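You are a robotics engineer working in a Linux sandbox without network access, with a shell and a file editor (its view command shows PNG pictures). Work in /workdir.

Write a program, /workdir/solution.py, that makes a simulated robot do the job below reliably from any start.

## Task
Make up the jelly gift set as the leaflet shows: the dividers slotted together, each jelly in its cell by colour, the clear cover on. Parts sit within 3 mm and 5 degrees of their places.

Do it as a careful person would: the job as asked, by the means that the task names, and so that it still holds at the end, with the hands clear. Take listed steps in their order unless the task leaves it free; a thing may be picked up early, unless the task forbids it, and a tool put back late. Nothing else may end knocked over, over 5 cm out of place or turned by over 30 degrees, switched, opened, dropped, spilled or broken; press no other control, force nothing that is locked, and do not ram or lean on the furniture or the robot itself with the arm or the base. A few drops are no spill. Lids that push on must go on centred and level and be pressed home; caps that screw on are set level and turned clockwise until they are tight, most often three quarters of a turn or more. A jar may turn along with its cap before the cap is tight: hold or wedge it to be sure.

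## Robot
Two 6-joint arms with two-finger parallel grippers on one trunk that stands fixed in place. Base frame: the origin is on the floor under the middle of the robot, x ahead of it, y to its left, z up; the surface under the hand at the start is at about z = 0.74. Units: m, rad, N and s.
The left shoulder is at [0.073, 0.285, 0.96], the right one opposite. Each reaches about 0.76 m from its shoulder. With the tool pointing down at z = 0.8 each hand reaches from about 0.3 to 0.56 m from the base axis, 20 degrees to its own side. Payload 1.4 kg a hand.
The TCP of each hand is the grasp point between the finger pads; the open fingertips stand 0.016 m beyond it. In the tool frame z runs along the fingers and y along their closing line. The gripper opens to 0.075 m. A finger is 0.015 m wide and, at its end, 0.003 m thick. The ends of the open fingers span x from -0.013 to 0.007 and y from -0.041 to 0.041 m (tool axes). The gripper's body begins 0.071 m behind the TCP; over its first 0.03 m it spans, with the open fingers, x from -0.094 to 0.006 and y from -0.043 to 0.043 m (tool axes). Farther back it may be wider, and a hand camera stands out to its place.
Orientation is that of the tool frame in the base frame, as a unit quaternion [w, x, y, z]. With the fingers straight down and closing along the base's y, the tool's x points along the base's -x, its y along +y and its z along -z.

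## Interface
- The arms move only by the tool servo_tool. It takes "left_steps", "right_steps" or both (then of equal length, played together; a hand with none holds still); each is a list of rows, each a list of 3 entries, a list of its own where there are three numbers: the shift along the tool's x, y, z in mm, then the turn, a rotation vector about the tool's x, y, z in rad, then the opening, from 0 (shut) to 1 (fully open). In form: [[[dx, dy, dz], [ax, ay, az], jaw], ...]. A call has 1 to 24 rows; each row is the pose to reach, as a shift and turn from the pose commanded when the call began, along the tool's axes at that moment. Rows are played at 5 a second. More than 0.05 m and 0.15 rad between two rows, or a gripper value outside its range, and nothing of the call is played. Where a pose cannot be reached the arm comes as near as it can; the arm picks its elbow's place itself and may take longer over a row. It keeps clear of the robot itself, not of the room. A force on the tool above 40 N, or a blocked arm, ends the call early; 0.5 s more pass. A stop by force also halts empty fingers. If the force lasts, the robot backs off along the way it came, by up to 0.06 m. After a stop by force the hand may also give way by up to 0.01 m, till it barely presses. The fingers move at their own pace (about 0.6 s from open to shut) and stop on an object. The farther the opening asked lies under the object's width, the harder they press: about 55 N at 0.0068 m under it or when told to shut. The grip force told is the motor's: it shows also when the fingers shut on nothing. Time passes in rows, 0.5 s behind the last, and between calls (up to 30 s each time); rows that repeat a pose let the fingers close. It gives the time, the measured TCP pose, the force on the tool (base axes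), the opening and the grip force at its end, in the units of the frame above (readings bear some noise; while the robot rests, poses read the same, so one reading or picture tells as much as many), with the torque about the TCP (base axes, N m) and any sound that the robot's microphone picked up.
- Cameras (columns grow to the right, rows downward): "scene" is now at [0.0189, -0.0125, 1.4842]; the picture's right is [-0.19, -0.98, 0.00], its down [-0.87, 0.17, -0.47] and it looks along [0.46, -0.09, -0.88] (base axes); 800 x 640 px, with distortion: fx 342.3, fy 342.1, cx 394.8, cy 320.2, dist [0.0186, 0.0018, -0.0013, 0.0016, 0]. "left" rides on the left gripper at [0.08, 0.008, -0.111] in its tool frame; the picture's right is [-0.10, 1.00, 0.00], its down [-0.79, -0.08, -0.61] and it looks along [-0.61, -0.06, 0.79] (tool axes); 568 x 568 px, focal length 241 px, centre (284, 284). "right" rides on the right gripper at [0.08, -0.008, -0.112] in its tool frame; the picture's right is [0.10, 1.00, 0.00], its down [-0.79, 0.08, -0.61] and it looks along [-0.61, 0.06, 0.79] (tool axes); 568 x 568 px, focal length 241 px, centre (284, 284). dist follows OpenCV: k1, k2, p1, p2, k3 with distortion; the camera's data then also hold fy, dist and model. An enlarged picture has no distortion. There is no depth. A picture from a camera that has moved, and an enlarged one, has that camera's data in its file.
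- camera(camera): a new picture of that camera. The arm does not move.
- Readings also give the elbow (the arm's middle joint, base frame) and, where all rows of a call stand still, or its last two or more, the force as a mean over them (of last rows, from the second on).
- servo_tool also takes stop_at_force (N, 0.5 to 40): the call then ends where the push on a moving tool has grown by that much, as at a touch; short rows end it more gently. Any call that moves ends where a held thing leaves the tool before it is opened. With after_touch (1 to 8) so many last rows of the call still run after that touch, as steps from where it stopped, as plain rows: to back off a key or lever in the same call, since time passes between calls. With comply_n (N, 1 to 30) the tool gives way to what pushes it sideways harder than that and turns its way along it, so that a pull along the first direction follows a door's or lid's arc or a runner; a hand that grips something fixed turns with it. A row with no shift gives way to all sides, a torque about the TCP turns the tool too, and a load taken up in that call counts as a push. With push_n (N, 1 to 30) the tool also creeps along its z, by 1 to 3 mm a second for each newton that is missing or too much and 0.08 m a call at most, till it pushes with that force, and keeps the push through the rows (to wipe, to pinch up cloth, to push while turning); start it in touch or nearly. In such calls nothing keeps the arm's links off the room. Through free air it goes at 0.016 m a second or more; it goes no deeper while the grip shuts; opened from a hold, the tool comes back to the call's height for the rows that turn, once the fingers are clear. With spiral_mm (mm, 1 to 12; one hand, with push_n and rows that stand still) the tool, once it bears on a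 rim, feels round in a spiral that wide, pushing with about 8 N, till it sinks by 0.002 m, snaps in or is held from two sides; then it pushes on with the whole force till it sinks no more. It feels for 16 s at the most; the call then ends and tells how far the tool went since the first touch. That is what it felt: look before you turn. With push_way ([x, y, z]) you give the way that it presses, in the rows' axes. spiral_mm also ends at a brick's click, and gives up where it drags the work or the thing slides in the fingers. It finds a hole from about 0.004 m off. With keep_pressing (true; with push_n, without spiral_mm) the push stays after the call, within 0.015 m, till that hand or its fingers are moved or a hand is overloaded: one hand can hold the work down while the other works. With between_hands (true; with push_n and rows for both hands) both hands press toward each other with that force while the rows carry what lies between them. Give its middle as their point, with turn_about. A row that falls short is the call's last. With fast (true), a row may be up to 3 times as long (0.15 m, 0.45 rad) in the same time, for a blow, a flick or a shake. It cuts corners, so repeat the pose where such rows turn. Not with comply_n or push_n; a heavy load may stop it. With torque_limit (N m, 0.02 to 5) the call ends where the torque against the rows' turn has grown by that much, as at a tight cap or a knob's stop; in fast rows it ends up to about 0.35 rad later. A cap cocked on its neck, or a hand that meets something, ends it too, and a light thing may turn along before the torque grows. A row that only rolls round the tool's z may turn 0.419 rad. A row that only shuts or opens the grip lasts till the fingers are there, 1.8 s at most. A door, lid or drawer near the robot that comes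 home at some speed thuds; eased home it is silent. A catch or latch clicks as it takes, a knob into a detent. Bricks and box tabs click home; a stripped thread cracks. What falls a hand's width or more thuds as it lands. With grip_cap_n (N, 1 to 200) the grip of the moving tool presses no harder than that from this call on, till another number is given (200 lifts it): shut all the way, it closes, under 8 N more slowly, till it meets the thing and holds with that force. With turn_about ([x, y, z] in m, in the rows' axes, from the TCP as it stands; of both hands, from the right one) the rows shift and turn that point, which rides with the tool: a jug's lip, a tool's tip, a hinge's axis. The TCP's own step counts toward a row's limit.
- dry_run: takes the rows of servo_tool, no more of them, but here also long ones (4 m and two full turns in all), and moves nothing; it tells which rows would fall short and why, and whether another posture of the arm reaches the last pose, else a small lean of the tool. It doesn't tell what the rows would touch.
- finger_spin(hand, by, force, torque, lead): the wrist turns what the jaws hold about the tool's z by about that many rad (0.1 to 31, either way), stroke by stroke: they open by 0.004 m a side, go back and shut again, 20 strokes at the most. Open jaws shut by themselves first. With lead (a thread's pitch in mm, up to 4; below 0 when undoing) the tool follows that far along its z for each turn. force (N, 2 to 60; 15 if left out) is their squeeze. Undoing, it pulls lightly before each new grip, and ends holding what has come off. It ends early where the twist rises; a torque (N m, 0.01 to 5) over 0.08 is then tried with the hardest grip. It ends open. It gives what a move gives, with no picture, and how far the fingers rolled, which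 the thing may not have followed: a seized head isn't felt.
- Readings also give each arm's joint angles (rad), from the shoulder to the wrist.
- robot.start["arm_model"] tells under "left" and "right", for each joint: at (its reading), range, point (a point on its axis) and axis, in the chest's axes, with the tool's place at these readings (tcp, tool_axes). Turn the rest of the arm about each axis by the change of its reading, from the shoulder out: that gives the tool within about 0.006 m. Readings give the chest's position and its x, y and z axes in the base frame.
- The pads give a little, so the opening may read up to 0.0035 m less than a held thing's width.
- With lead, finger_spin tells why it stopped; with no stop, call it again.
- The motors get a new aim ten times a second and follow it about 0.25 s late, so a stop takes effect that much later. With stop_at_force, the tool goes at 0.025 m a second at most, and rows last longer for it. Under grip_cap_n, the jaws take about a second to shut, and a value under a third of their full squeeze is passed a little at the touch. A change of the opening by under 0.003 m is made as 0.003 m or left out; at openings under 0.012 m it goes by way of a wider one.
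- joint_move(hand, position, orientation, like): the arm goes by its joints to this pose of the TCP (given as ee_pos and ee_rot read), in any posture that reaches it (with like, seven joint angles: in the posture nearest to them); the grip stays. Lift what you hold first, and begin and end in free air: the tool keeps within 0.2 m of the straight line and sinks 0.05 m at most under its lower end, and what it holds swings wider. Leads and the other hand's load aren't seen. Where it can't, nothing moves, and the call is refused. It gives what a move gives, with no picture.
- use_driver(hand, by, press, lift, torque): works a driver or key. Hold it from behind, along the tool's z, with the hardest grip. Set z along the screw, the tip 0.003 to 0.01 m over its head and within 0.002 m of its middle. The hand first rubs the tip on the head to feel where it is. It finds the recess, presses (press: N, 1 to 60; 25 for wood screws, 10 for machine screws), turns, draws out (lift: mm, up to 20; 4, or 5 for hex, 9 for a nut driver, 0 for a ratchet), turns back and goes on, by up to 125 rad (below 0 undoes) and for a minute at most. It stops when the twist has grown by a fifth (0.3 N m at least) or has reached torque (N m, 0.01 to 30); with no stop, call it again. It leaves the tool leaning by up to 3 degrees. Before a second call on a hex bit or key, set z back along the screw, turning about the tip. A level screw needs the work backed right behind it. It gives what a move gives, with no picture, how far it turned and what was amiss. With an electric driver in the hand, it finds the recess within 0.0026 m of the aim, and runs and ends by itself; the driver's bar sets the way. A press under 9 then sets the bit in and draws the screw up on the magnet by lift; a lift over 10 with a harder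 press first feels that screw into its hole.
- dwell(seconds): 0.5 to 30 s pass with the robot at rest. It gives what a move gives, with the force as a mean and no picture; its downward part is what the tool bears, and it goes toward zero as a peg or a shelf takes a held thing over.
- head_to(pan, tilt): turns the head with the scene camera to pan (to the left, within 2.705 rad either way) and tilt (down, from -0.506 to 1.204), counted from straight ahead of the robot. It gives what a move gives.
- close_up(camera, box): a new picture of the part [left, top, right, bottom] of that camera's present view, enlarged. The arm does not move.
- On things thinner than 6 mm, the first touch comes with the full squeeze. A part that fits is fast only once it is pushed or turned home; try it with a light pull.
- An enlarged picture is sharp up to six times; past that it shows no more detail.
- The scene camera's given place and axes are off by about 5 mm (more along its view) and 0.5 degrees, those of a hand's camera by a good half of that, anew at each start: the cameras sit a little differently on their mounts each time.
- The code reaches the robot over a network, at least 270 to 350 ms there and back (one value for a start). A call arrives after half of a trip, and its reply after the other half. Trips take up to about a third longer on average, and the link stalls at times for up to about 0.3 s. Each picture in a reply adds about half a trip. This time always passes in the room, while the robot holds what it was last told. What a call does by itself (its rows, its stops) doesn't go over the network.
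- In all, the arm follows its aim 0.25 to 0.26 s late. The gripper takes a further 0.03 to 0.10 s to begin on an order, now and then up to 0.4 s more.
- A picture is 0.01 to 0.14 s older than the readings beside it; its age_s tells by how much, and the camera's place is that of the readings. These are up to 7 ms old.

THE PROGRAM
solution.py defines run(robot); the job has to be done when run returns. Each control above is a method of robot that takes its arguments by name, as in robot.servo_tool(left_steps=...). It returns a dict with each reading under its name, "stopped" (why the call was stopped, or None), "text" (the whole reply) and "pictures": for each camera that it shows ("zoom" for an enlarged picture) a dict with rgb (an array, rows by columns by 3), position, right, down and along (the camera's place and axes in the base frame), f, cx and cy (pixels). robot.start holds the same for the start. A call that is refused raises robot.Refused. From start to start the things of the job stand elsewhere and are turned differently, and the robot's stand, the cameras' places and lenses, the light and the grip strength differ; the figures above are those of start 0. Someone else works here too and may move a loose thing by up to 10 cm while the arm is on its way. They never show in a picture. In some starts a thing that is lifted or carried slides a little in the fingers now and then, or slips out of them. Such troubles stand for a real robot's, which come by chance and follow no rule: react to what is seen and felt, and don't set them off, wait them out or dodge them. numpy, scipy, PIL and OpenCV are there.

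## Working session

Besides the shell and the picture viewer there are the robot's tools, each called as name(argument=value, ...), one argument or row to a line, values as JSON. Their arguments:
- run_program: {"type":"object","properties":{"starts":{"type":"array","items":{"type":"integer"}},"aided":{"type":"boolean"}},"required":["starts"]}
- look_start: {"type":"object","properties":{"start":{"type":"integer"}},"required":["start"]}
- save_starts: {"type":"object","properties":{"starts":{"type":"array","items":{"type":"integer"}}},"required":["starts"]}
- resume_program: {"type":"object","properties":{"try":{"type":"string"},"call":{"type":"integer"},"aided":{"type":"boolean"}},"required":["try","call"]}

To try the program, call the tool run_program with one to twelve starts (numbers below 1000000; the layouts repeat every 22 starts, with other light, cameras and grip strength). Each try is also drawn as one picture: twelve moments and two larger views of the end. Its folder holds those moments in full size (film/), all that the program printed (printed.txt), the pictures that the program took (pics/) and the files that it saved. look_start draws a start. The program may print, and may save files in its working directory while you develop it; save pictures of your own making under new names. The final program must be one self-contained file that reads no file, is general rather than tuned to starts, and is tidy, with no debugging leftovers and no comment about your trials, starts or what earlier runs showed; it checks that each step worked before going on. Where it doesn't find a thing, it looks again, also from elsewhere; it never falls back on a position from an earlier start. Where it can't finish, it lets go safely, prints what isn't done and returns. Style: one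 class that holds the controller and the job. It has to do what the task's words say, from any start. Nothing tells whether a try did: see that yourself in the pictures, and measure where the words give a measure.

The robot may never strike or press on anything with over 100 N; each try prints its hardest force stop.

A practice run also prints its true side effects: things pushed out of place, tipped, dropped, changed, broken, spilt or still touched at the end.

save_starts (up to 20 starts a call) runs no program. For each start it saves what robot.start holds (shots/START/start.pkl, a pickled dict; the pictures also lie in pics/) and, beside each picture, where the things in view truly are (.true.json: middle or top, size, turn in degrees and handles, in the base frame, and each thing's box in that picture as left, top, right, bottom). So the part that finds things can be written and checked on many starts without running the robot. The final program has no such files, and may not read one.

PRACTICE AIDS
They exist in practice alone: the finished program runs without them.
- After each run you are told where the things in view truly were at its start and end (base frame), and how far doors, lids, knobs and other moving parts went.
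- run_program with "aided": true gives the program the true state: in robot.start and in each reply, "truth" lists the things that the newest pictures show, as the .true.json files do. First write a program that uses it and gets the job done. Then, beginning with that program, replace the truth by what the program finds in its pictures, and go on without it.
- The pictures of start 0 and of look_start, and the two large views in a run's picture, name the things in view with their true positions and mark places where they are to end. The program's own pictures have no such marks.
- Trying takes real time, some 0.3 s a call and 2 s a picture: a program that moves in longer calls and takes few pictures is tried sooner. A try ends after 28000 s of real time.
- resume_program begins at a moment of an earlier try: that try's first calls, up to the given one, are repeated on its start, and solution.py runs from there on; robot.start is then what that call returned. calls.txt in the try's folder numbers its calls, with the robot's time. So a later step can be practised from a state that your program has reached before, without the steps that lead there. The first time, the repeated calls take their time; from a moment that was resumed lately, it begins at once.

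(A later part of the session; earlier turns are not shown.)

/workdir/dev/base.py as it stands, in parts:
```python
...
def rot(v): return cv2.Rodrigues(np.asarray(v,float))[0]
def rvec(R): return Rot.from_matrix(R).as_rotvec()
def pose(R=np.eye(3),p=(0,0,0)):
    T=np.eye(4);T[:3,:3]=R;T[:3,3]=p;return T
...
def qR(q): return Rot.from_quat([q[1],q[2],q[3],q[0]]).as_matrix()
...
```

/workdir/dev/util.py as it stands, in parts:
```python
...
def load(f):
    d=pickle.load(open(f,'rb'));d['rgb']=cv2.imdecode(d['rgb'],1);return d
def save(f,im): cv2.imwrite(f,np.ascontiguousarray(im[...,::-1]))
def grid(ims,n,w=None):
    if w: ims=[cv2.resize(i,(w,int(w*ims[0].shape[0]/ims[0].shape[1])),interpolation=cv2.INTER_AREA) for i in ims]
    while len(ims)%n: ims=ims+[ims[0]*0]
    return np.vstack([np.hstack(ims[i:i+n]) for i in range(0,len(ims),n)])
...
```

```bash
cd /workdir && cat dev/util.py dev/lib.py dev/g1.py dev/a3.py dev/e4.py
```

```text
import pickle, cv2, numpy as np, json, glob, os
np.set_printoptions(precision=4,suppress=True,linewidth=170)
def load(f):
    d=pickle.load(open(f,'rb'));d['rgb']=cv2.imdecode(d['rgb'],1);return d
def save(f,im): cv2.imwrite(f,np.ascontiguousarray(im[...,::-1]))
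def grid(ims,n,w=None):
    if w: ims=[cv2.resize(i,(w,int(w*ims[0].shape[0]/ims[0].shape[1])),interpolation=cv2.INTER_AREA) for i in ims]
    while len(ims)%n: ims=ims+[ims[0]*0]
    return np.vstack([np.hstack(ims[i:i+n]) for i in range(0,len(ims),n)])
def truth(i): return json.load(open(f'/workdir/shots/{i%22}/pics/000_scene.true.json'))['things']
def topview(p,z,x0,x1,y0,y1,res):
    X,Y=np.meshgrid(np.arange(x1,x0,-res),np.arange(y1,y0,-res),indexing='ij')
    u=project(p,np.stack([X,Y,0*X+z],-1)).astype(np.float32)
    return cv2.remap(p['rgb'],u[...,0],u[...,1],cv2.INTER_LINEAR)
exec(open('dev/base.py').read());exec(open('dev/util.py').read())
from scipy.optimize import least_squares
from scipy import ndimage as ndi
import sys
RR=.01278
def camT(p):
    U,_,V=np.linalg.svd(np.array([p['right'],p['down'],p['along']]).T);return pose(U@V,p['position'])
def proj(p,C,X):
    d=(X-C[:3,3])@C[:3,:3];return np.stack([p['cx']+p['f']*d[...,0]/d[...,2],p['cy']+p['f']*d[...,1]/d[...,2]],-1),d[...,2]
def tv(p,C,z,x0,x1,y0,y1,res):
    X,Y=np.meshgrid(np.arange(x0,x1,res),np.arange(y0,y1,res),indexing='ij')
    u,d=proj(p,C,np.stack([X,Y,0*X+z],-1));u[d<.02]=-9;u=u.astype(np.float32)
    return cv2.remap(p['rgb'],u[...,0],u[...,1],cv2.INTER_LINEAR).astype(np.float32),X,Y
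def rings(p,C):
    im,X,Y=tv(p,C,.784,.2,.8,-.65,-.05,.001)
    g=cv2.GaussianBlur(np.log(im.mean(2)+10),(0,0),.7)
    sat=(im.max(2)-im.min(2))/(im.max(2)+10)
    sc=[]
    for k in range(16):
        a=k*np.pi/8;sh=lambda im,r:ndi.shift(im,(-r*np.cos(a),-r*np.sin(a)),order=1)
        sc.append((np.maximum(sh(g,12.3),sh(g,13.3))-sh(g,17.5),sh(sat,18)))
    sc=np.array(sc);s=np.percentile(sc[:,0],20,axis=0)*(np.percentile(sc[:,1],20,axis=0)>.2)
    pk=(s==ndi.maximum_filter(s,25))&(s>.04)
    return np.c_[X[pk],Y[pk]]
A=np.linspace(0,2*np.pi,32,endpoint=False);CIR=np.c_[np.cos(A),np.sin(A),0*A]
def ringpts(p,C,c,w=.003):
    t=np.linspace(-w,w,31)
    X=np.r_[c,.784]+CIR[:,None]*(RR+t)[None,:,None]
    u,d=proj(p,C,X)
    if u.min()<2 or u.max()>565 and p['cam']!='scene': return None
    g=ndi.map_coordinates(p['g'],[u[...,1],u[...,0]],order=3,prefilter=False)
    g=ndi.gaussian_filter1d(g,2,axis=1,mode='nearest');k=g[:,1:-1].argmax(1)+1;i=np.arange(32)
    a,b,cc=g[i,k-1],g[i,k],g[i,k+1];ok=(b>a)&(b>cc)
    if ok.sum()<24: return None
    dk=.5*(a-cc)/(a-2*b+cc-1e-9)
    m=u[i,k]+dk[:,None]*(u[i,k+1]-u[i,k-1])/2
    return m[ok]
def back(p,C,m,z):
    d=np.c_[(m[:,0]-p['cx'])/p['f'],(m[:,1]-p['cy'])/p['f'],np.ones(len(m))]@C[:3,:3].T
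    return C[:3,3]+d*((z-C[2,3])/d[:,2])[:,None]
def centre(p,C,c):
    for w in(.003,.002):
        m=ringpts(p,C,c,w)
        if m is None: return None
        X=back(p,C,m,.784)[:,:2]
        r=least_squares(lambda c:np.linalg.norm(X-c[:2],axis=1)-c[2],np.r_[c,RR],loss='soft_l1',f_scale=.0003);c=r.x[:2]
    return c,m,r.x[2]
def dT(x): return pose(rot(x[3:]),x[:3])
def rect(p,C,F,ax,val,u0,u1,v0,v1,res,step=.01,gam=.6):
    # plane of frame F with coordinate ax=val; the two other axes run right, down
    o=[i for i in range(3) if i!=ax]
    U,V=np.meshgrid(np.arange(u0,u1,res),np.arange(v0,v1,res))
    X=np.zeros(U.shape+(3,));X[...,ax]=val;X[...,o[0]]=U;X[...,o[1]]=V
    u,d=proj(p,C,X@F[:3,:3].T+F[:3,3]);u=u.astype(np.float32)
    im=cv2.remap(p['rgb'],u[...,0],u[...,1],cv2.INTER_CUBIC);im=(255*(im/255.)**gam).astype('uint8')
    for k in range(int(np.ceil(u0/step)),int(u1/step)+1):
        c=int(round((k*step-u0)/res));im[::3,c:c+1]=(0,0,255);cv2.putText(im,'%d'%round(k*step*1e3),(c+2,12),0,.4,(255,0,0))
    for k in range(int(np.ceil(v0/step)),int(v1/step)+1):
        c=int(round((k*step-v0)/res));im[c:c+1,::3]=(0,0,255);cv2.putText(im,'%d'%round(k*step*1e3),(0,c-2),0,.4,(255,0,0))
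    return im
def TT(p,h): return pose(qR(p['last'][h+'_ee_rot']),p['last'][h+'_ee_pos'])
exec(open('dev/lib.py').read())
def samples(segs,step=.004):
    P=[];T=[];K=[]
    for k,(a,b) in segs:
        a=np.array(a,float);b=np.array(b,float);L=np.linalg.norm(b-a);n=max(1,int(round(L/step)))
        P.append(a+(b-a)*((np.arange(n)+.5)/n)[:,None]);T.append(np.tile((b-a)/L,(n,1)));K+=[k]*n
    return np.vstack(P),np.vstack(T),np.array(K)
from scipy.spatial import ConvexHull
def hull(V): return np.unique(ConvexHull(V).equations.round(9),axis=0)
def box(x,y,z): return hull([[a,b,c] for a in x for b in y for c in z])
def hidden(X,eye,solids,grow):
    h=np.zeros(len(X),bool)
    for S in solids:
        num=grow-(X@S[:,:3].T+S[:,3]);den=(eye-X)@S[:,:3].T+1e-12;t=num/den
        h|=np.where(den<0,t,0).max(1).clip(0)<np.where(den>0,t,1).min(1).clip(None,1)
    return h
def fingers(w):
    V=[[-.0055,0,.016],[.006,0,.016],[-.0055,.003,.016],[.006,.003,.016],[.006,.007,-.005],[-.027,.003,-.005],[.006,0,-.063],[.006,.027,-.063],[-.09,0,-.063],[-.09,.027,-.063]]
    return [hull(np.array(V)*[1,s,1]+[0,s*w/2,0]) for s in(1,-1)]+[box((-.094,.008),(-.05,.05),(-.17,-.061))]
def moved(S,T):
    A=S[:,:3]@T[:3,:3].T;return np.c_[A,S[:,3]-A@T[:3,3]]
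def prep(p):
    p['L']=cv2.GaussianBlur(np.log(p['rgb'].astype(np.float32)+12),(0,0),.8);return p
def measure(p,C,P,Tn,rng,extra=(),solids=(),thr=.012):
    # C: camera in object frame
    u,d=proj(p,C,P);u2,_=proj(p,C,P+Tn*1e-4);t=u2-u;ln=np.linalg.norm(t,axis=1);t/=ln[:,None]+1e-12;n=t[:,::-1]*[1,-1]
    H,W=p['rgb'].shape[:2]
    ok=(d>.02)&(u>3).all(1)&(u<[W-4,H-4]).all(1)&(ln*1e4*d/p['f']>.25)&~hidden(P,C[:3,3],solids,-.0002)&~hidden(P,C[:3,3],extra,.004)
    s=np.arange(-rng,rng+.1,.5)
    G=(u[:,None,None]+n[:,None,None]*s[None,:,None,None]+t[:,None,None]*np.array([-1.5,0,1.5])[None,None,:,None]).astype(np.float32)
    G=G.reshape(len(u),-1,2)
    I=cv2.remap(p['L'],G[...,0],G[...,1],cv2.INTER_CUBIC,borderMode=cv2.BORDER_REPLICATE).reshape(len(u),len(s),3,3).mean(2)
    g=np.linalg.norm(np.gradient(I,axis=1),axis=2)*2/3**.5
    pk=np.zeros(g.shape,bool);pk[:,1:-1]=(g[:,1:-1]>g[:,:-2])&(g[:,1:-1]>=g[:,2:])&(g[:,1:-1]>thr)
    sc=pk*g/(g+.03)*np.exp(-.5*(s/(rng*.6))**2);k=sc.argmax(1).clip(1,len(s)-2);i=np.arange(len(u));vis=ok.copy();ok&=sc.max(1)>0
    a,b,c=g[i,k-1],g[i,k],g[i,k+1];off=s[k]+.25*(a-c)/(a-2*b+c-1e-9)
    return ok,u+n*off[:,None],n,b,vis
def fitpose(p,C,model,extra=(),rngs=(16,12,8,5,3,3),sig=(.02,.1)):
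    P,Tn,K,S=model;C0=C
    for rng in rngs:
        ok,m,n,g,vis=measure(p,C,P,Tn,rng,[moved(e,C) for e in extra],S)
        r=least_squares(lambda x:np.r_[((proj(p,C@dT(x),P[ok])[0]-m[ok])*n[ok]).sum(1)/(rng/6),x[:3]/sig[0],x[3:]/sig[1]],np.zeros(6),loss='cauchy');C=C@dT(r.x)
    e=((proj(p,C,P)[0]-m)*n).sum(1)
    return C,(ok&(abs(e)<1)).sum()/max(1,vis.sum()),(ok,m,n,g,vis,e)
def draw(p,C,model,info):
    im=p['rgb'].copy();ok,m,n,g,vis,e=info;u=proj(p,C,model[0])[0]
    for a,o,v,ee in zip(u,ok,vis,e):
        if v: im[int(round(a[1])),int(round(a[0]))]=(0,255,0) if o and abs(ee)<1 else (255,0,0)
    return im
def occl(p):
    if p['cam']=='scene': return []
    T=inv(camT(p))@TT(p,p['cam']);return [moved(s,T) for s in fingers(p['last'][p['cam']+'_width'])]
def tray(g):
    g={k:v/1000 for k,v in g.items()};segs=[];S=[box((-.1195,.1195),(-.0925,.0925),(0,g['zf']))]
    for k in range(4):
        R=rot([0,0,k*np.pi/2]);d=.027*(k%2);o=.027-d   # wall at x = X-d, half length Y-o
        gs=[-.027,.027] if k%2==0 else [-.054,0,.054]
        def add(name,a,b): segs.append((name,(R@np.array(a)-R@[d,0,0],R@np.array(b)-R@[d,0,0])))
        def sol(V): S.append(hull((np.array(V)-[d,0,0])@R.T))
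        ends=[-.1065+o]+gs+[.1065-o]
        for i,(a,b) in enumerate(zip(ends,ends[1:])):
            add('inner',[g['xi'],a+.005,g['zt']],[g['xi'],b-.005,g['zt']])
            a+=g['gw']*(i>0);b-=g['gw']*(i<len(gs))
            sol([[x,y,z] for x in(g['xi'],.11) for y in(a,b) for z in(0,g['zt'])])
        for y in gs:
            for s in(-1,1): add('groove',[g['xi'],y+s*g['gw'],.009],[g['xi'],y+s*g['gw'],.029])
        L=.107-o
        add('outer',[g['xo'],-L,g['zt']],[g['xo'],L,g['zt']]);add('chamfer',[g['xw'],-L,g['zc']],[g['xw'],L,g['zc']])
        add('flange',[g['xf'],-L,g['zf']],[g['xf'],L,g['zf']]);add('foot',[g['xf'],-L,g['z0']],[g['xf'],L,g['z0']])
        add('wallfoot',[g['xw'],-L,g['zf']],[g['xw'],L,g['zf']]);add('floor',[g['xi'],-L+.01,g['zf']],[g['xi'],L-.01,g['zf']])
        sol([[x,y,z] for x,z in((.1095,0),(.1095,g['zt']),(g['xo'],g['zt']),(g['xw'],g['zc']),(g['xw'],0)) for y in(-x+o,x-o)])
    return (*samples(segs),S)
def geomfit(views,build,g,free,rounds=3):
    for it in range(rounds):
        M=build(g);rows=[];rhs=[];res={}
        dP=[(build({**g,k:g[k]+.01})[0]-M[0])/.01 for k in free]
        for v in views:
            p=v['p'];v['C'],v['q'],info=fitpose(p,v['C'],M,occl(p),(4,3));v['info']=info;ok,m,n,gr,vis,e=info;C=v['C']
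            for k in set(M[2]): res.setdefault(k,[]).append((vis&(M[2]==k)).sum());res.setdefault(k+'_ok',[]).append((ok&(abs(e)<1)&(M[2]==k)).sum())
            if v['q']<.4: continue
            f=lambda C,P:((proj(p,C,P[ok])[0]-m[ok])*n[ok]).sum(1);e0=f(C,M[0]);w=1/np.sqrt(1+(e0/1.)**2)
            Jp=np.array([(f(C@dT(np.eye(6)[i]*1e-6),M[0])-e0)/1e-6 for i in range(6)]).T*w[:,None]
            Jg=np.array([(f(C,M[0]+d*.01)-e0)/.01 for d in dP]).T*w[:,None]
            Q=np.linalg.qr(Jp)[0];rows.append(Jg-Q@(Q.T@Jg));rhs.append(e0*w-Q@(Q.T@(e0*w)))
        A=np.vstack(rows);b=np.concatenate(rhs);H=A.T@A+np.eye(len(free));d=-np.linalg.solve(H,A.T@b)
        for k,x in zip(free,d): g[k]+=x
        print({k:round(float(x),2) for k,x in g.items()},'rms',b.std().round(2),'q',np.mean([v['q'] for v in views]).round(2),len(rows))
    print('sd',dict(zip(free,np.sqrt(np.diag(np.linalg.inv(H))).round(2).tolist())));print({str(k):(int(sum(res[k])),round(float(sum(res[k+'_ok'])/max(1,sum(res[k]))),2)) for k in set(M[2])})
    return g
def objT(t,z=.74): return pose(rot([0,0,np.radians(t['yaw'])]),[*t['centre'][:2],z])
def multistart(p,C,M,n=14,s=(.005,.02),rngs=(16,10,6,4,3)):
    rng=np.random.default_rng(0);best=None;piv=inv(C)[:3,3]
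    for k in range(n):
        x=rng.normal(size=6)*np.repeat(s,3)*(k>0)
        r=fitpose(p,C@dT(x),M,occl(p),rngs)
        if r[2][4].sum()>60 and(best is None or r[1]>best[1]): best=r
        if best and best[1]>.7: break
    return best
exec(open('dev/a1.py').read().split("if __name__")[0])
AX=[2,1,1,1,0,2]
MASS=[(1,1.47,[0,0,.13]),(2,.98,[.12,0,.05]),(3,.47,[0,0,-.05]),(4,.4,[0,0,-.0]),(5,.7,[0,0,-.07])]
def grav(h,q):
    T,F=fk(h,q,True);tau=np.zeros(6)
    for j in range(6):
        for k,m,c in MASS:
            if k>=j: tau[j]+=np.cross(F[k][:3,:3]@c+F[k][:3,3]-F[j][:3,3],[0,0,-9.81*m])@F[j][:3,AX[j]]
    return tau*[1,1,1,1,-1,-1]
for run in sys.argv[1:]:
    J,out=pickle.load(open(run+'/cams.pkl','rb'))
    N=list(out);Q=np.array([np.delete(out[n]['last']['right_joint angles'],2) for n in N])
    M=np.mean([inv(fk('right',q))@out[n]['C0'] for n,q in zip(N,Q)],0);U,_,V=np.linalg.svd(M[:3,:3]);M[:3,:3]=U@V
    Q=np.array([ik('right',out[n]['C0']@inv(M)) for n in N]);G=np.array([grav('right',q) for q in Q])
    log=pickle.load(open(run+'/log.pkl','rb'))
    S=[]
    for n in N:
        t=out[n]['last']['time'];s=np.zeros(6);prev=None
        for l in log:
            q=l[4]['q']['right']
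            if prev is not None: s=np.clip(s+(q-prev)/.003,-1,1)
            prev=q
            if l[2].get('time')==t: break
        S.append(s)
    S=np.array(S)
    W=[np.linalg.cholesky(np.linalg.inv(out[n]['cov'])).T for n in N]
    def model(x,i):
        q=Q[i]+x['off']+x['cmp']*G[i]+x['bl']*S[i]+x['gain']*(Q[i]-Q.mean(0))+x['sg']*np.tanh(G[i]/.1)
        return dT(x['base'])@fk('right',q)@M@dT(x['cam'])
    pri=dict(off=np.ones(6)*.05,cam=np.r_[[.004]*3,[.05]*3],cmp=np.ones(6)*.02,bl=np.ones(6)*.01,base=np.r_[[.003]*3,[.003]*3],gain=np.ones(6)*.02,sg=np.ones(6)*.01)
    for keys in (['off','cam'],['off','cam','cmp'],['off','cam','cmp','bl'],['off','cam','cmp','bl','gain'],['off','cam','cmp','bl','base'],['off','cam','cmp','bl','sg'],list(pri)):
        def un(v):
            x={k:np.zeros(6) for k in pri};x.update({k:v[6*i:6*i+6] for i,k in enumerate(keys)});return x
        def err(v):
            x=un(v);E=[inv(out[n]['C'])@model(x,i) for i,n in enumerate(N)];return np.array([np.r_[e[:3,3],rvec(e[:3,:3])] for e in E])
        r=least_squares(lambda v:np.r_[(err(v)/[.0003,.0003,.0003,.002,.002,.002]).ravel(),v/np.concatenate([pri[k] for k in keys])],np.zeros(6*len(keys)))
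        e=err(r.x);x=un(r.x)
        et=np.array([((out[n]['C']@inv(M))-(model(x,i)@inv(M)))[:3,3] for i,n in enumerate(N)])
        print(keys,'rms',(et.std(0)*1e3).round(2),np.degrees(e[:,3:].std(0)).round(3))
        if len(keys) in(4,7):
          for k in keys: print('    ',k,np.degrees(x[k]).round(2) if k not in('cam','base') else np.r_[x[k][:3]*1e3,np.degrees(x[k][3:])].round(2))
    print(G.mean(0),G.std(0))
    print([ (n,((out[n]['C0']@inv(M))[:3,3]*1e3).round(1).tolist(),((out[n]['C']@inv(M))[:3,3]*1e3).round(1).tolist()) for n in N if n[:3]=='S27'])
def ball(c,r): return np.array(c)+r*np.vstack([np.eye(3),-np.eye(3)])
def run(robot):
    b=Base(robot);tr=robot.start['truth']
    tr=tr['things'] if isinstance(tr,dict) else tr
    b.park()
    p=b.pic('scene','s')
    b.pic('scene','l',boxof(p,[[x,y,.76] for x in(.22,.80) for y in(-.15,.45)]))
    b.pic('scene','r',boxof(p,[[x,y,.76] for x in(.22,.82) for y in(-.64,-.05)]))
    t=np.array(tr[0]['centre']);lo=(np.array(tr[1]['centre'])+tr[2]['centre'])/2;sh=np.array(tr[4]['centre'])
    b.pic('scene','tray',boxof(p,ball(t,.14)));b.pic('scene','long',boxof(p,ball(lo,.13)));b.pic('scene','short',boxof(p,ball(sh,.11)))
    b.pic('scene','cover',boxof(p,ball([t[0]+.07,.23,.77],.2)))
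    def look(h,name,c,daz,z,back,zoom=None):
        a=np.arctan2(c[1]-.3*SIDE[h],c[0]-.06)+daz
        for bk in np.arange(back,.25,.02):
          for tilt in (0,.15,.3):
            T=tool([c[0]-bk*np.cos(a-daz),c[1]-bk*np.sin(a-daz),z],a,tilt)
            if ik(h,T) is not None:
                b.goq(h,T);b.pic(h,name);
                if zoom: b.pic(h,name+'z',zoom)
                return
    F=[195,235,375,345]
    b.pic('left','fl',F);b.pic('right','fr',F)
    look('right','R0',[.45,-.35],0,.95,0,F)
    look('right','R1',t,0,.92,0.02,[110,0,460,350])
    look('right','R2',t,.9,.86,0.,[110,0,460,350])
    look('right','R3',lo,.7,.86,0.,[110,0,460,350])
    b.goq('right',tool([.4,-.3,.97],0,0));b.goq('right',tool([.16,-.54,.98],-1.1))
    look('left','L0',[t[0]+.07,.23],0,.92,0,[110,0,460,350])
    look('left','L1',sh,-1.2,.86,0,[110,0,460,350])
    look('left','L2',t,-.5,.88,0,F)
    b.save()
```

View /workdir/start0/pics/000_scene.png

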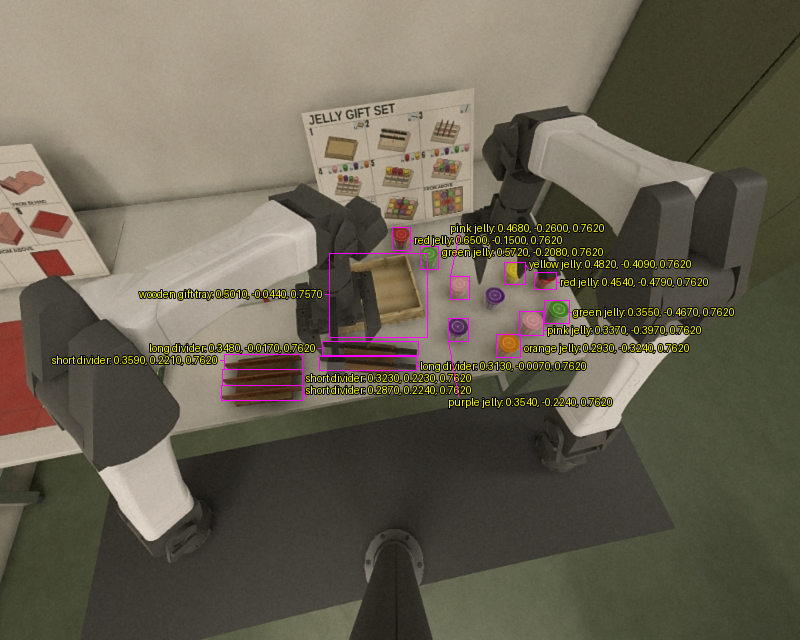

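```bash
cd /workdir && rm -f v/a.png v/b.png && python3 -c "
exec(open('dev/lib.py').read())
ims=[load(f'sv/0/{n}.pk')['rgb'] for n in ['l','r','tray','cover']]
save('v/a.png',grid(ims,2))
ims=[load(f'sv/0/{n}.pk')['rgb'] for n in ['R1','R2','R3','L0','L1','L2']]
save('v/b.png',grid(ims,3))
"; cat shots/0/pics/000_scene.true.json | head -c 2500; ls runs
```

```text
{"time_s": 0.0, "things": [{"name": "wooden gift tray", "centre": [0.501, -0.044, 0.757], "size": [0.239, 0.185, 0.034], "yaw": -88.0, "tilt": 0, "foot_top_z": [0.74, 0.774], "box": [329, 253, 427, 337]}, {"name": "long divider", "centre": [0.313, -0.007, 0.762], "size": [0.218, 0.003, 0.028], "yaw": -106.0, "tilt": 0, "foot_top_z": [0.748, 0.776], "box": [319, 356, 416, 370]}, {"name": "long divider", "centre": [0.348, -0.017, 0.762], "size": [0.218, 0.003, 0.028], "yaw": -106.0, "tilt": 0, "foot_top_z": [0.748, 0.776], "box": [322, 341, 418, 355]}, {"name": "short divider", "centre": [0.287, 0.224, 0.762], "size": [0.164, 0.003, 0.028], "yaw": -93.0, "tilt": 0, "foot_top_z": [0.748, 0.776], "box": [221, 385, 302, 400]}, {"name": "short divider", "centre": [0.323, 0.223, 0.762], "size": [0.164, 0.003, 0.028], "yaw": -93.0, "tilt": 0, "foot_top_z": [0.748, 0.776], "box": [222, 369, 302, 385]}, {"name": "short divider", "centre": [0.359, 0.221, 0.762], "size": [0.164, 0.003, 0.028], "yaw": -93.0, "tilt": 0, "foot_top_z": [0.748, 0.776], "box": [224, 354, 302, 369]}, {"name": "orange jelly", "centre": [0.293, -0.324, 0.762], "size": [0.045, 0.045, 0.044], "yaw": -162.0, "tilt": 0, "foot_top_z": [0.74, 0.784], "box": [496, 334, 520, 357]}, {"name": "purple jelly", "centre": [0.354, -0.224, 0.762], "size": [0.045, 0.045, 0.044], "yaw": -70.0, "tilt": 0, "foot_top_z": [0.74, 0.784], "box": [448, 318, 468, 341]}, {"name":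 "green jelly", "centre": [0.572, -0.208, 0.762], "size": [0.045, 0.045, 0.044], "yaw": -87.0, "tilt": 0, "foot_top_z": [0.74, 0.784], "box": [420, 246, 438, 269]}, {"name": "pink jelly", "centre": [0.337, -0.397, 0.762], "size": [0.045, 0.045, 0.044], "yaw": -96.0, "tilt": 0, "foot_top_z": [0.74, 0.784], "box": [519, 311, 543, 335]}, {"name": "yellow jelly", "centre": [0.642, -0.363, 0.762], "size": [0.045, 0.045, 0.044], "yaw": -149.0, "tilt": 0, "foot_top_z": [0.74, 0.784]}, {"name": "red jelly", "centre": [0.65, -0.15, 0.762], "size": [0.045, 0.045, 0.044], "yaw": -72.0, "tilt": 0, "foot_top_z": [0.74, 0.784], "box": [392, 227, 410, 250]}, {"name": "red jelly", "centre": [0.454, -0.479, 0.762], "size": [0.045, 0.045, 0.044], "yaw": -89.0, "tilt": 0, "foot_top_z": [0.74, 0.784], "box": [534, 272, 556, 289]}, {"name": "yellow jelly", "centre": [0.482, -0.409, 0.762], "size": [0.045, 0.045, 0.044], "yaw": -88.0, "tilt": 0, "foot_top_z": [0.74, 0.784], "box": [504, 262, 525, 284]}, {"name": "pink jelly", "centre": [0.468, -0.26, 0.762], "size": 003_start9
004_start9
005_start0
005_start9
006_start0
007_start0
007_start1
007_start10
007_start2
007_start3
007_start4
007_start5
007_start6
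007_start7
007_start8
007_start9
008_start11
008_start12
008_start13
008_start14
008_start15
008_start16
008_start17
008_start18
008_start19
008_start20
008_start21
```

View /workdir/v/a.png

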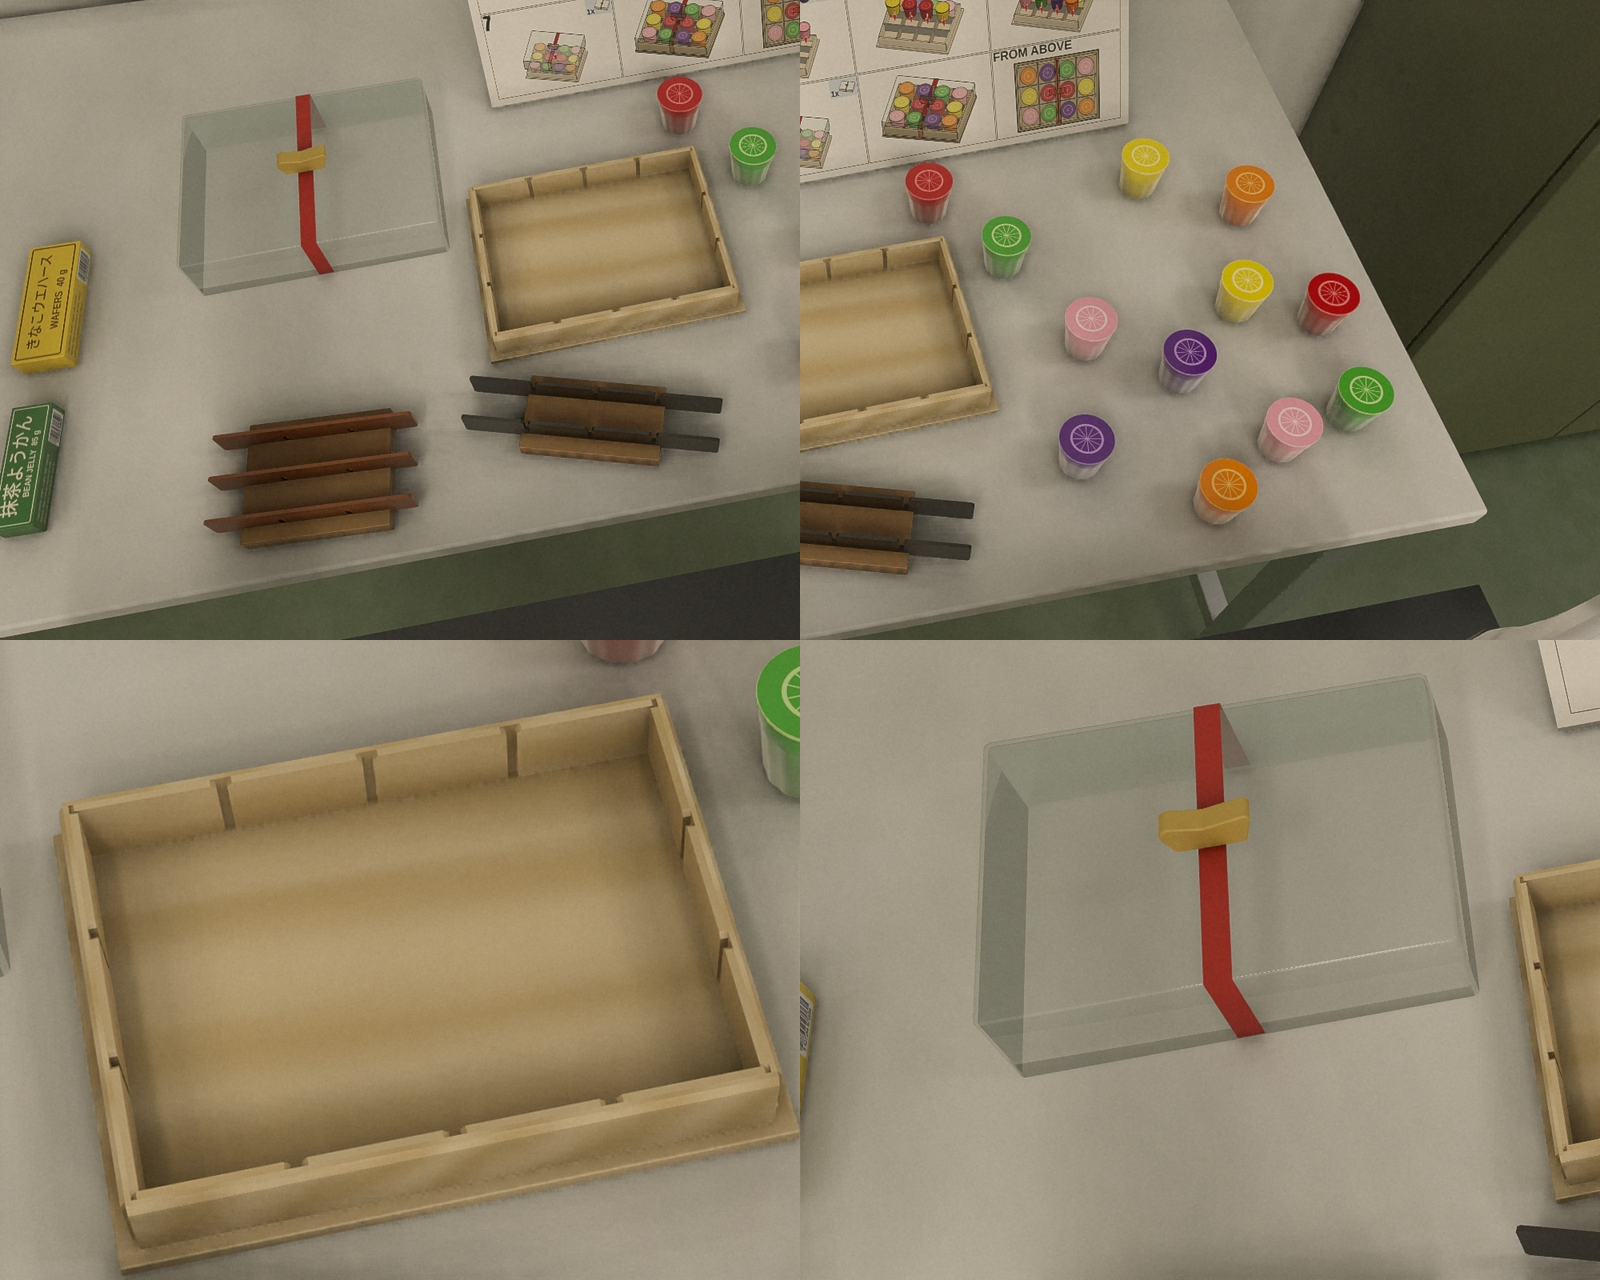

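View /workdir/v/b.png

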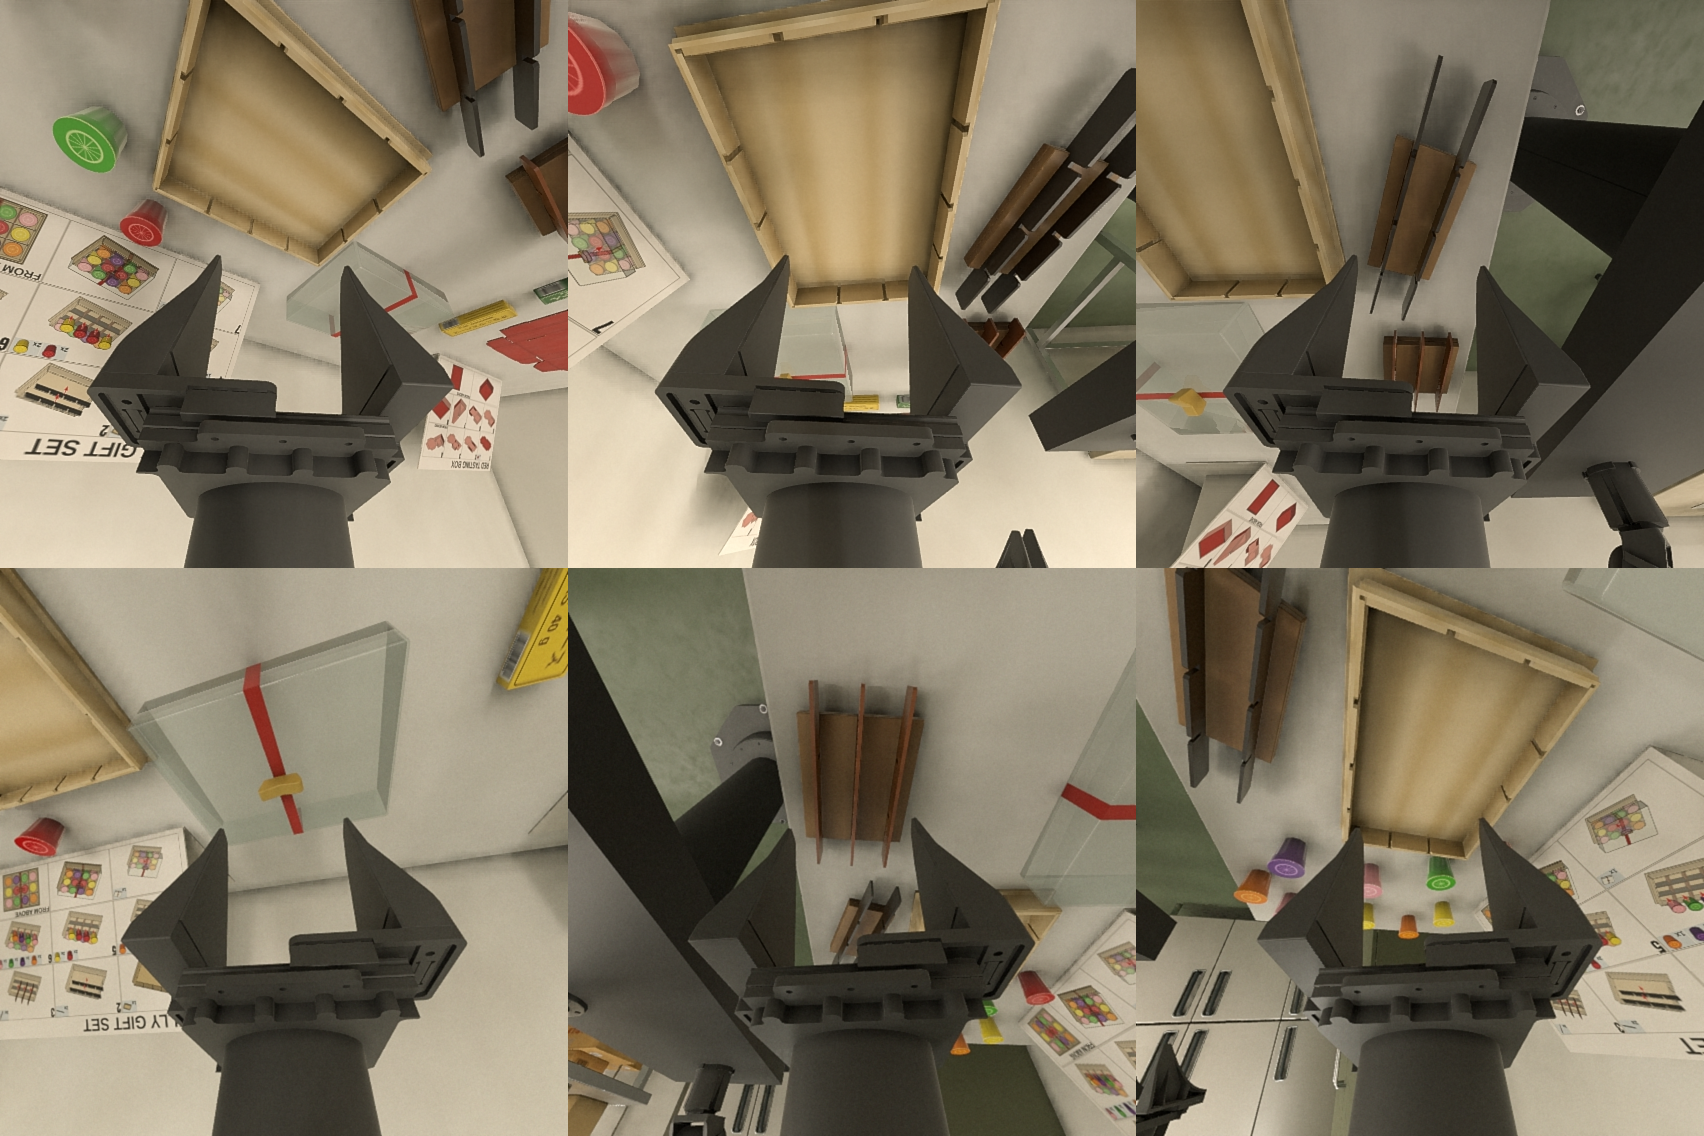

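```bash
cd /workdir && cat dev/a1.py dev/a2.py | head -80; python3 -c "
exec(open('dev/lib.py').read())
for run in ['runs/005_start0','runs/007_start3']:
    log=pickle.load(open(run+'/log.pkl','rb'))
    prev={};cmd={}
    n=0
    for name,kw,r,p,x in log:
        if name=='servo_tool':
            h='left' if 'left_steps' in kw else 'right'
            row=kw[h+'_steps'][-1];D=pose(rot(row[1]),np.array(row[0])/1e3)
            T=pose(qR(r[h+'_ee_rot']),r[h+'_ee_pos'])
            if h in prev:
                a=prev[h]@D;cmd[h]=cmd[h]@D
                n+=1
                if n<16: print(h,len(kw[h+'_steps']),'vs meas',((T-a)[:3,3]*1e3).round(1),np.degrees(rvec(T[:3,:3]@a[:3,:3].T)).round(2),'vs cmd',((T-cmd[h])[:3,3]*1e3).round(1),r['time'],r[h+'_contact_force'])
            else: cmd[h]=T
            prev[h]=T
print(log[0][2]['text'])
"
```

```text
exec(open('dev/base.py').read());exec(open('dev/util.py').read())
from scipy.optimize import least_squares
from scipy import ndimage as ndi
import sys
RR=.01278
def camT(p):
    U,_,V=np.linalg.svd(np.array([p['right'],p['down'],p['along']]).T);return pose(U@V,p['position'])
def proj(p,C,X):
    d=(X-C[:3,3])@C[:3,:3];return np.stack([p['cx']+p['f']*d[...,0]/d[...,2],p['cy']+p['f']*d[...,1]/d[...,2]],-1),d[...,2]
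def tv(p,C,z,x0,x1,y0,y1,res):
    X,Y=np.meshgrid(np.arange(x0,x1,res),np.arange(y0,y1,res),indexing='ij')
    u,d=proj(p,C,np.stack([X,Y,0*X+z],-1));u[d<.02]=-9;u=u.astype(np.float32)
    return cv2.remap(p['rgb'],u[...,0],u[...,1],cv2.INTER_LINEAR).astype(np.float32),X,Y
def rings(p,C):
    im,X,Y=tv(p,C,.784,.2,.8,-.65,-.05,.001)
    g=cv2.GaussianBlur(np.log(im.mean(2)+10),(0,0),.7)
    sat=(im.max(2)-im.min(2))/(im.max(2)+10)
    sc=[]
    for k in range(16):
        a=k*np.pi/8;sh=lambda im,r:ndi.shift(im,(-r*np.cos(a),-r*np.sin(a)),order=1)
        sc.append((np.maximum(sh(g,12.3),sh(g,13.3))-sh(g,17.5),sh(sat,18)))
    sc=np.array(sc);s=np.percentile(sc[:,0],20,axis=0)*(np.percentile(sc[:,1],20,axis=0)>.2)
    pk=(s==ndi.maximum_filter(s,25))&(s>.04)
    return np.c_[X[pk],Y[pk]]
A=np.linspace(0,2*np.pi,32,endpoint=False);CIR=np.c_[np.cos(A),np.sin(A),0*A]
def ringpts(p,C,c,w=.003):
    t=np.linspace(-w,w,31)
    X=np.r_[c,.784]+CIR[:,None]*(RR+t)[None,:,None]
    u,d=proj(p,C,X)
    if u.min()<2 or u.max()>565 and p['cam']!='scene': return None
    g=ndi.map_coordinates(p['g'],[u[...,1],u[...,0]],order=3,prefilter=False)
    g=ndi.gaussian_filter1d(g,2,axis=1,mode='nearest');k=g[:,1:-1].argmax(1)+1;i=np.arange(32)
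    a,b,cc=g[i,k-1],g[i,k],g[i,k+1];ok=(b>a)&(b>cc)
    if ok.sum()<24: return None
    dk=.5*(a-cc)/(a-2*b+cc-1e-9)
    m=u[i,k]+dk[:,None]*(u[i,k+1]-u[i,k-1])/2
    return m[ok]
def back(p,C,m,z):
    d=np.c_[(m[:,0]-p['cx'])/p['f'],(m[:,1]-p['cy'])/p['f'],np.ones(len(m))]@C[:3,:3].T
    return C[:3,3]+d*((z-C[2,3])/d[:,2])[:,None]
def centre(p,C,c):
    for w in(.003,.002):
        m=ringpts(p,C,c,w)
        if m is None: return None
        X=back(p,C,m,.784)[:,:2]
        r=least_squares(lambda c:np.linalg.norm(X-c[:2],axis=1)-c[2],np.r_[c,RR],loss='soft_l1',f_scale=.0003);c=r.x[:2]
    return c,m,r.x[2]
def dT(x): return pose(rot(x[3:]),x[:3])
if __name__=='__main__':
  run,st=sys.argv[1],int(sys.argv[2])
  p=load(run+'/r.pk');p['g']=p['rgb'].astype(np.float32).mean(2);C=camT(p)
  L=[centre(p,C,c) for c in rings(p,C)];L=[l for l in L if l];print([round(l[2]*1000,2) for l in L]);J=np.array([l[0] for l in L])
  tr=np.array([t['centre'][:2] for t in truth(st) if 'jelly' in t['name']])
  k=np.linalg.norm(tr[:,None]-J[None],axis=2).argmin(1)
  H=np.linalg.lstsq(np.c_[J[k],np.ones(len(k))],tr,rcond=None)[0];print(len(J),H,(np.c_[J[k],np.ones(len(k))]@H-tr).std())
  J=np.c_[J,np.ones(len(J))]@H
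  out={}
  for f in sorted(glob.glob(run+'/[RS]*.pk')):
    p=load(f);p['g']=p['rgb'].astype(np.float32).mean(2);C0=C=camT(p)
    for it in range(3):
        L=[centre(p,C,c) for c in rings(p,C)];L=[l for l in L if l is not None]
        if len(L)<2: break
        D=np.linalg.norm(np.array([l[0] for l in L])[:,None]-J[None],axis=2);k=D.argmin(1);ok=D.min(1)<(.04 if it==0 else .008)
        L=[(l[1],j) for l,j,o in zip(L,k,ok) if o]
        if len(L)<2: break
        def res(x):
            Cx=C0@dT(x);return np.r_[np.concatenate([(np.linalg.norm(back(p,Cx,m,.784)[:,:2]-J[j],axis=1)-RR)/.0005 for m,j in L]),x[:3]/.02,x[3:]/.1]
        r=least_squares(res,np.zeros(6),loss='soft_l1');C=C0@dT(r.x)
    if len(L)>=4:
        out[os.path.basename(f)[:-3]]=dict(C0=C0,C=C,L=L,last=p['last'],cov=np.linalg.inv(r.jac.T@r.jac))
  pickle.dump((J,out),open(run+'/cams.pkl','wb'));print(len(out))
exec(open('dev/a1.py').read().split("if __name__")[0])
for run in sys.argv[1:]:
    J,out=pickle.load(open(run+'/cams.pkl','rb'))
    N=list(out);Q=np.array([np.delete(out[n]['last']['right_joint angles'],2) for n in N])
    M=np.mean([inv(fk('right',q))@out[n]['C0'] for n,q in zip(N,Q)],0);U,_,V=np.linalg.svd(M[:3,:3]);M[:3,:3]=U@V
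    Q=np.array([ik('right',out[n]['C0']@inv(M)) for n in N])
    print(run)
    for n,q in zip(N,Q):
        o=out[n];T0=o['C0']@inv(M);T=o['C']@inv(M);q1=ik('right',T)
right 21 vs meas [-0.2  1.1  1.1] [-0.06  0.34 -0.34] vs cmd [-0.2  1.1  1.1] 12.8 [-6.7, -4.4, -0.9]
right 21 vs meas [ 1.1 -0.4 -3.6] [ 0.37 -0.12  0.6 ] vs cmd [-0.8  0.8 -2.2] 18.2 [3.4, -1.0, 1.4]
right 18 vs meas [ 0.  -1.2  1.1] [-0.32  0.28 -0.71] vs cmd [-1.  -0.  -1.1] 23.0 [4.3, -0.6, 1.4]
right 17 vs meas [0.2 1.8 1.6] [ 0.34 -0.13  0.59] vs cmd [-0.2  1.9  0.6] 27.7 [3.9, 1.5, 0.0]
right 11 vs meas [-1.4 -0.2 -0.9] [-0.17  0.06 -0.46] vs cmd [-1.1  1.4 -0.8] 31.1 [3.2, -1.1, 0.6]
right 8 vs meas [-0.9  0.8  1.1] [ 0.03 -0.01  0.26] vs cmd [-0.5  2.1  0.8] 33.9 [-5.4, -3.2, -2.2]
right 5 vs meas [ 1.  -0.7 -0.8] [-0.16 -0.13  0.05] vs cmd [ 0.5  1.3 -0.2] 36.2 [4.0, 1.9, 0.3]
right 19 vs meas [-0.  -1.  -0.2] [ 0.05  0.12 -0.18] vs cmd [0.6 0.3 0.2] 41.3 [1.5, 1.5, 0.9]
right 11 vs meas [-1.9  2.1 -0.5] [-0.06  0.13  0.19] vs cmd [-2.5  2.2 -1. ] 44.7 [3.2, -1.2, 1.2]
right 1 vs meas [ 0.8 -0.1  0.3] [0. 0. 0.] vs cmd [-1.7  2.1 -0.8] 46.1 [0.5, -0.2, 0.9]
right 1 vs meas [-0.1 -0.8 -0.2] [ 0.03  0.11 -0.11] vs cmd [-1.8  1.2 -1. ] 47.5 [1.0, -0.5, -0.3]
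right 1 vs meas [ 0.2 -0.8  0.4] [-0.01 -0.25 -0.  ] vs cmd [-1.6  0.5 -0.6] 49.0 [-1.6, -0.1, -0.8]
right 1 vs meas [ 0.4 -0.3  0. ] [-0.11 -0.11 -0.03] vs cmd [-1.2  0.2 -0.5] 50.4 [-2.4, 1.4, -0.8]
right 1 vs meas [ 0.7 -0.4  0.6] [ 0.08 -0.11  0.14] vs cmd [-0.5 -0.2  0.1] 51.8 [1.8, -1.5, -0.7]
right 1 vs meas [ 0.6  0.2 -0.2] [0. 0. 0.] vs cmd [ 0.2  0.  -0.1] 53.2 [-0.5, -1.0, -0.6]
right 11 vs meas [1.3 0.5 2.5] [ 0.46 -0.03 -0.15] vs cmd [1.3 0.5 2.5] 15.7 [5.3, 0.0, 1.6]
right 10 vs meas [-2.7  0.2 -1.2] [-0.16  0.12  0.13] vs cmd [-0.6  0.9  3.9] 19.8 [-4.2, -3.1, -0.3]
right 8 vs meas [1.2 0.1 0.7] [-0.26 -0.37 -0.21] vs cmd [0.6 1.3 4.6] 23.5 [-7.2, -3.8, 0.0]
right 4 vs meas [-0.9 -1.6 -0.9] [0.25 0.79 0.46] vs cmd [-0.4  0.2  3.1] 26.4 [3.7, 4.2, -0.4]
right 11 vs meas [-0.7  1.   0.3] [ 0.11 -0.69  0.11] vs cmd [0.9 0.6 2. ] 30.7 [4.4, 0.0, 0.7]
right 11 vs meas [-3.1  0.8  1.4] [-0.23  0.28 -0.16] vs cmd [-0.7 -0.1  1. ] 33.8 [0.6, -1.1, -0.2]
left 12 vs meas [-2.1 -3.7 -0.4] [-0.13  0.37 -0.15] vs cmd [-2.1 -3.7 -0.4] 37.3 [8.6, -1.4, 1.1]
left 11 vs meas [0.5 1.2 0. ] [-0.   -0.    0.07] vs cmd [-2.  -2.1  0.7] 41.5 [3.0, -0.5, -0.7]
left 7 vs meas [0.1 2.1 2.1] [ 0.17 -0.51 -0.21] vs cmd [-2.1 -0.1  2.6] 45.0 [-1.2, 0.6, -0.6]
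time: 3.4
left_ee_pos: [0.2501, 0.4508, 0.9795]
left_ee_rot: [0.002, -0.321, 0.947, 0.001]
left_contact_force: [1.3, 1.1, -0.3]
left_torque: [-0.02, -0.01, 0.04]
left_width: 0.075
left_grip_force: 0.1
left_joint angles: [-0.667, 0.051, 0.0, 1.773, 1.312, 1.571, -0.014]
left_elbow: [0.0859, 0.3209, 1.2241]
right_ee_pos: [0.3262, -0.2226, 0.9593]
right_ee_rot: [0.001, -0.001, 1.0, 0.003]
right_contact_force: [0.1, -0.7, 0.2]
right_torque: [-0.01, 0.02, -0.01]
right_width: 0.075
right_grip_force: 0.0
right_joint angles: [0.241, 0.18, 0.0, 1.71, 1.248, 1.566, 0.239]
right_elbow: [0.1251, -0.2841, 1.2199]
left joints allow a turn about the tool's z of: [2.094, -2.094]
chest position: [0.0002, 0.0001, 0.9598]
chest axes: [[1.0, 0.0, 0.0], [0.0, 1.0, 0.0], [0.0, 0.0, 1.0]]
head pan, tilt: [-0.026, 1.012]
```

```bash
cd /workdir && python3 dev/a3.py runs/005_start0 2>&1 | head -30; sed -e "s/for keys in (.*/for keys in (['off','cam','base','cmp'],):/" dev/a3.py > /tmp/a3b.py; python3 /tmp/a3b.py runs/005_start0 | head -7; python3 -c "
import json
for t in json.load(open('/workdir/shots/0/pics/000_scene.true.json'))['things']: print(t['name'],t['centre'],t['yaw'])"
```

```text
['off', 'cam'] rms [0.63 1.22 0.62] [0.158 0.13  0.193]
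['off', 'cam', 'cmp'] rms [0.56 1.23 0.42] [0.187 0.131 0.177]
['off', 'cam', 'cmp', 'bl'] rms [0.56 0.84 0.39] [0.16  0.121 0.179]
     off [-0.29  0.62 -2.83  0.85 -0.23  0.89]
     cam [ 0.95 -3.38  0.82  0.17  0.13  0.01]
     cmp [ 0.   -0.01  0.46 -0.15 -0.76  0.  ]
     bl [-0.09 -0.01  0.03  0.05 -0.22  0.06]
['off', 'cam', 'cmp', 'bl', 'gain'] rms [0.54 0.7  0.31] [0.133 0.107 0.189]
['off', 'cam', 'cmp', 'bl', 'base'] rms [0.3  0.54 0.28] [0.072 0.083 0.074]
['off', 'cam', 'cmp', 'bl', 'sg'] rms [0.52 0.8  0.4 ] [0.145 0.143 0.175]
['off', 'cam', 'cmp', 'bl', 'base', 'gain', 'sg'] rms [0.26 0.52 0.28] [0.074 0.085 0.069]
     off [-0.29 -0.24 -1.04  1.44 -0.27  1.03]
     cam [ 1.03 -3.08  0.33  0.16  0.08  0.04]
     cmp [-0.    0.04  0.16 -0.01  0.13 -0.  ]
     bl [-0.03 -0.02 -0.    0.02 -0.1  -0.  ]
     base [12.01 -2.92 -6.42 -0.07 -0.54  0.19]
     gain [ 0.16  0.19  0.15  0.11 -0.4  -0.01]
     sg [ 0.   -0.01 -0.04  0.22 -0.11  0.  ]
[ 0.      8.3774  5.4278  0.3572 -0.0073 -0.    ] [0.     1.7924 0.2653 0.2522 0.099  0.    ]
[]
['off', 'cam', 'base', 'cmp'] rms [0.29 0.59 0.29] [0.078 0.09  0.066]
     off [-0.3  -0.16 -0.7   1.51 -0.25  1.03]
     cam [ 1.01 -2.7  -0.09  0.18  0.06  0.04]
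     base [14.31 -2.65 -6.75 -0.05 -0.68  0.23]
     cmp [0.   0.05 0.1  0.07 1.03 0.  ]
[ 0.      8.3774  5.4278  0.3572 -0.0073 -0.    ] [0.     1.7924 0.2653 0.2522 0.099  0.    ]
[]
wooden gift tray [0.501, -0.044, 0.757] -88.0
long divider [0.313, -0.007, 0.762] -106.0
long divider [0.348, -0.017, 0.762] -106.0
short divider [0.287, 0.224, 0.762] -93.0
short divider [0.323, 0.223, 0.762] -93.0
short divider [0.359, 0.221, 0.762] -93.0
orange jelly [0.293, -0.324, 0.762] -162.0
purple jelly [0.354, -0.224, 0.762] -70.0
green jelly [0.572, -0.208, 0.762] -87.0
pink jelly [0.337, -0.397, 0.762] -96.0
yellow jelly [0.642, -0.363, 0.762] -149.0
red jelly [0.65, -0.15, 0.762] -72.0
red jelly [0.454, -0.479, 0.762] -89.0
yellow jelly [0.482, -0.409, 0.762] -88.0
pink jelly [0.468, -0.26, 0.762] -85.0
green jelly [0.355, -0.467, 0.762] 99.0
```

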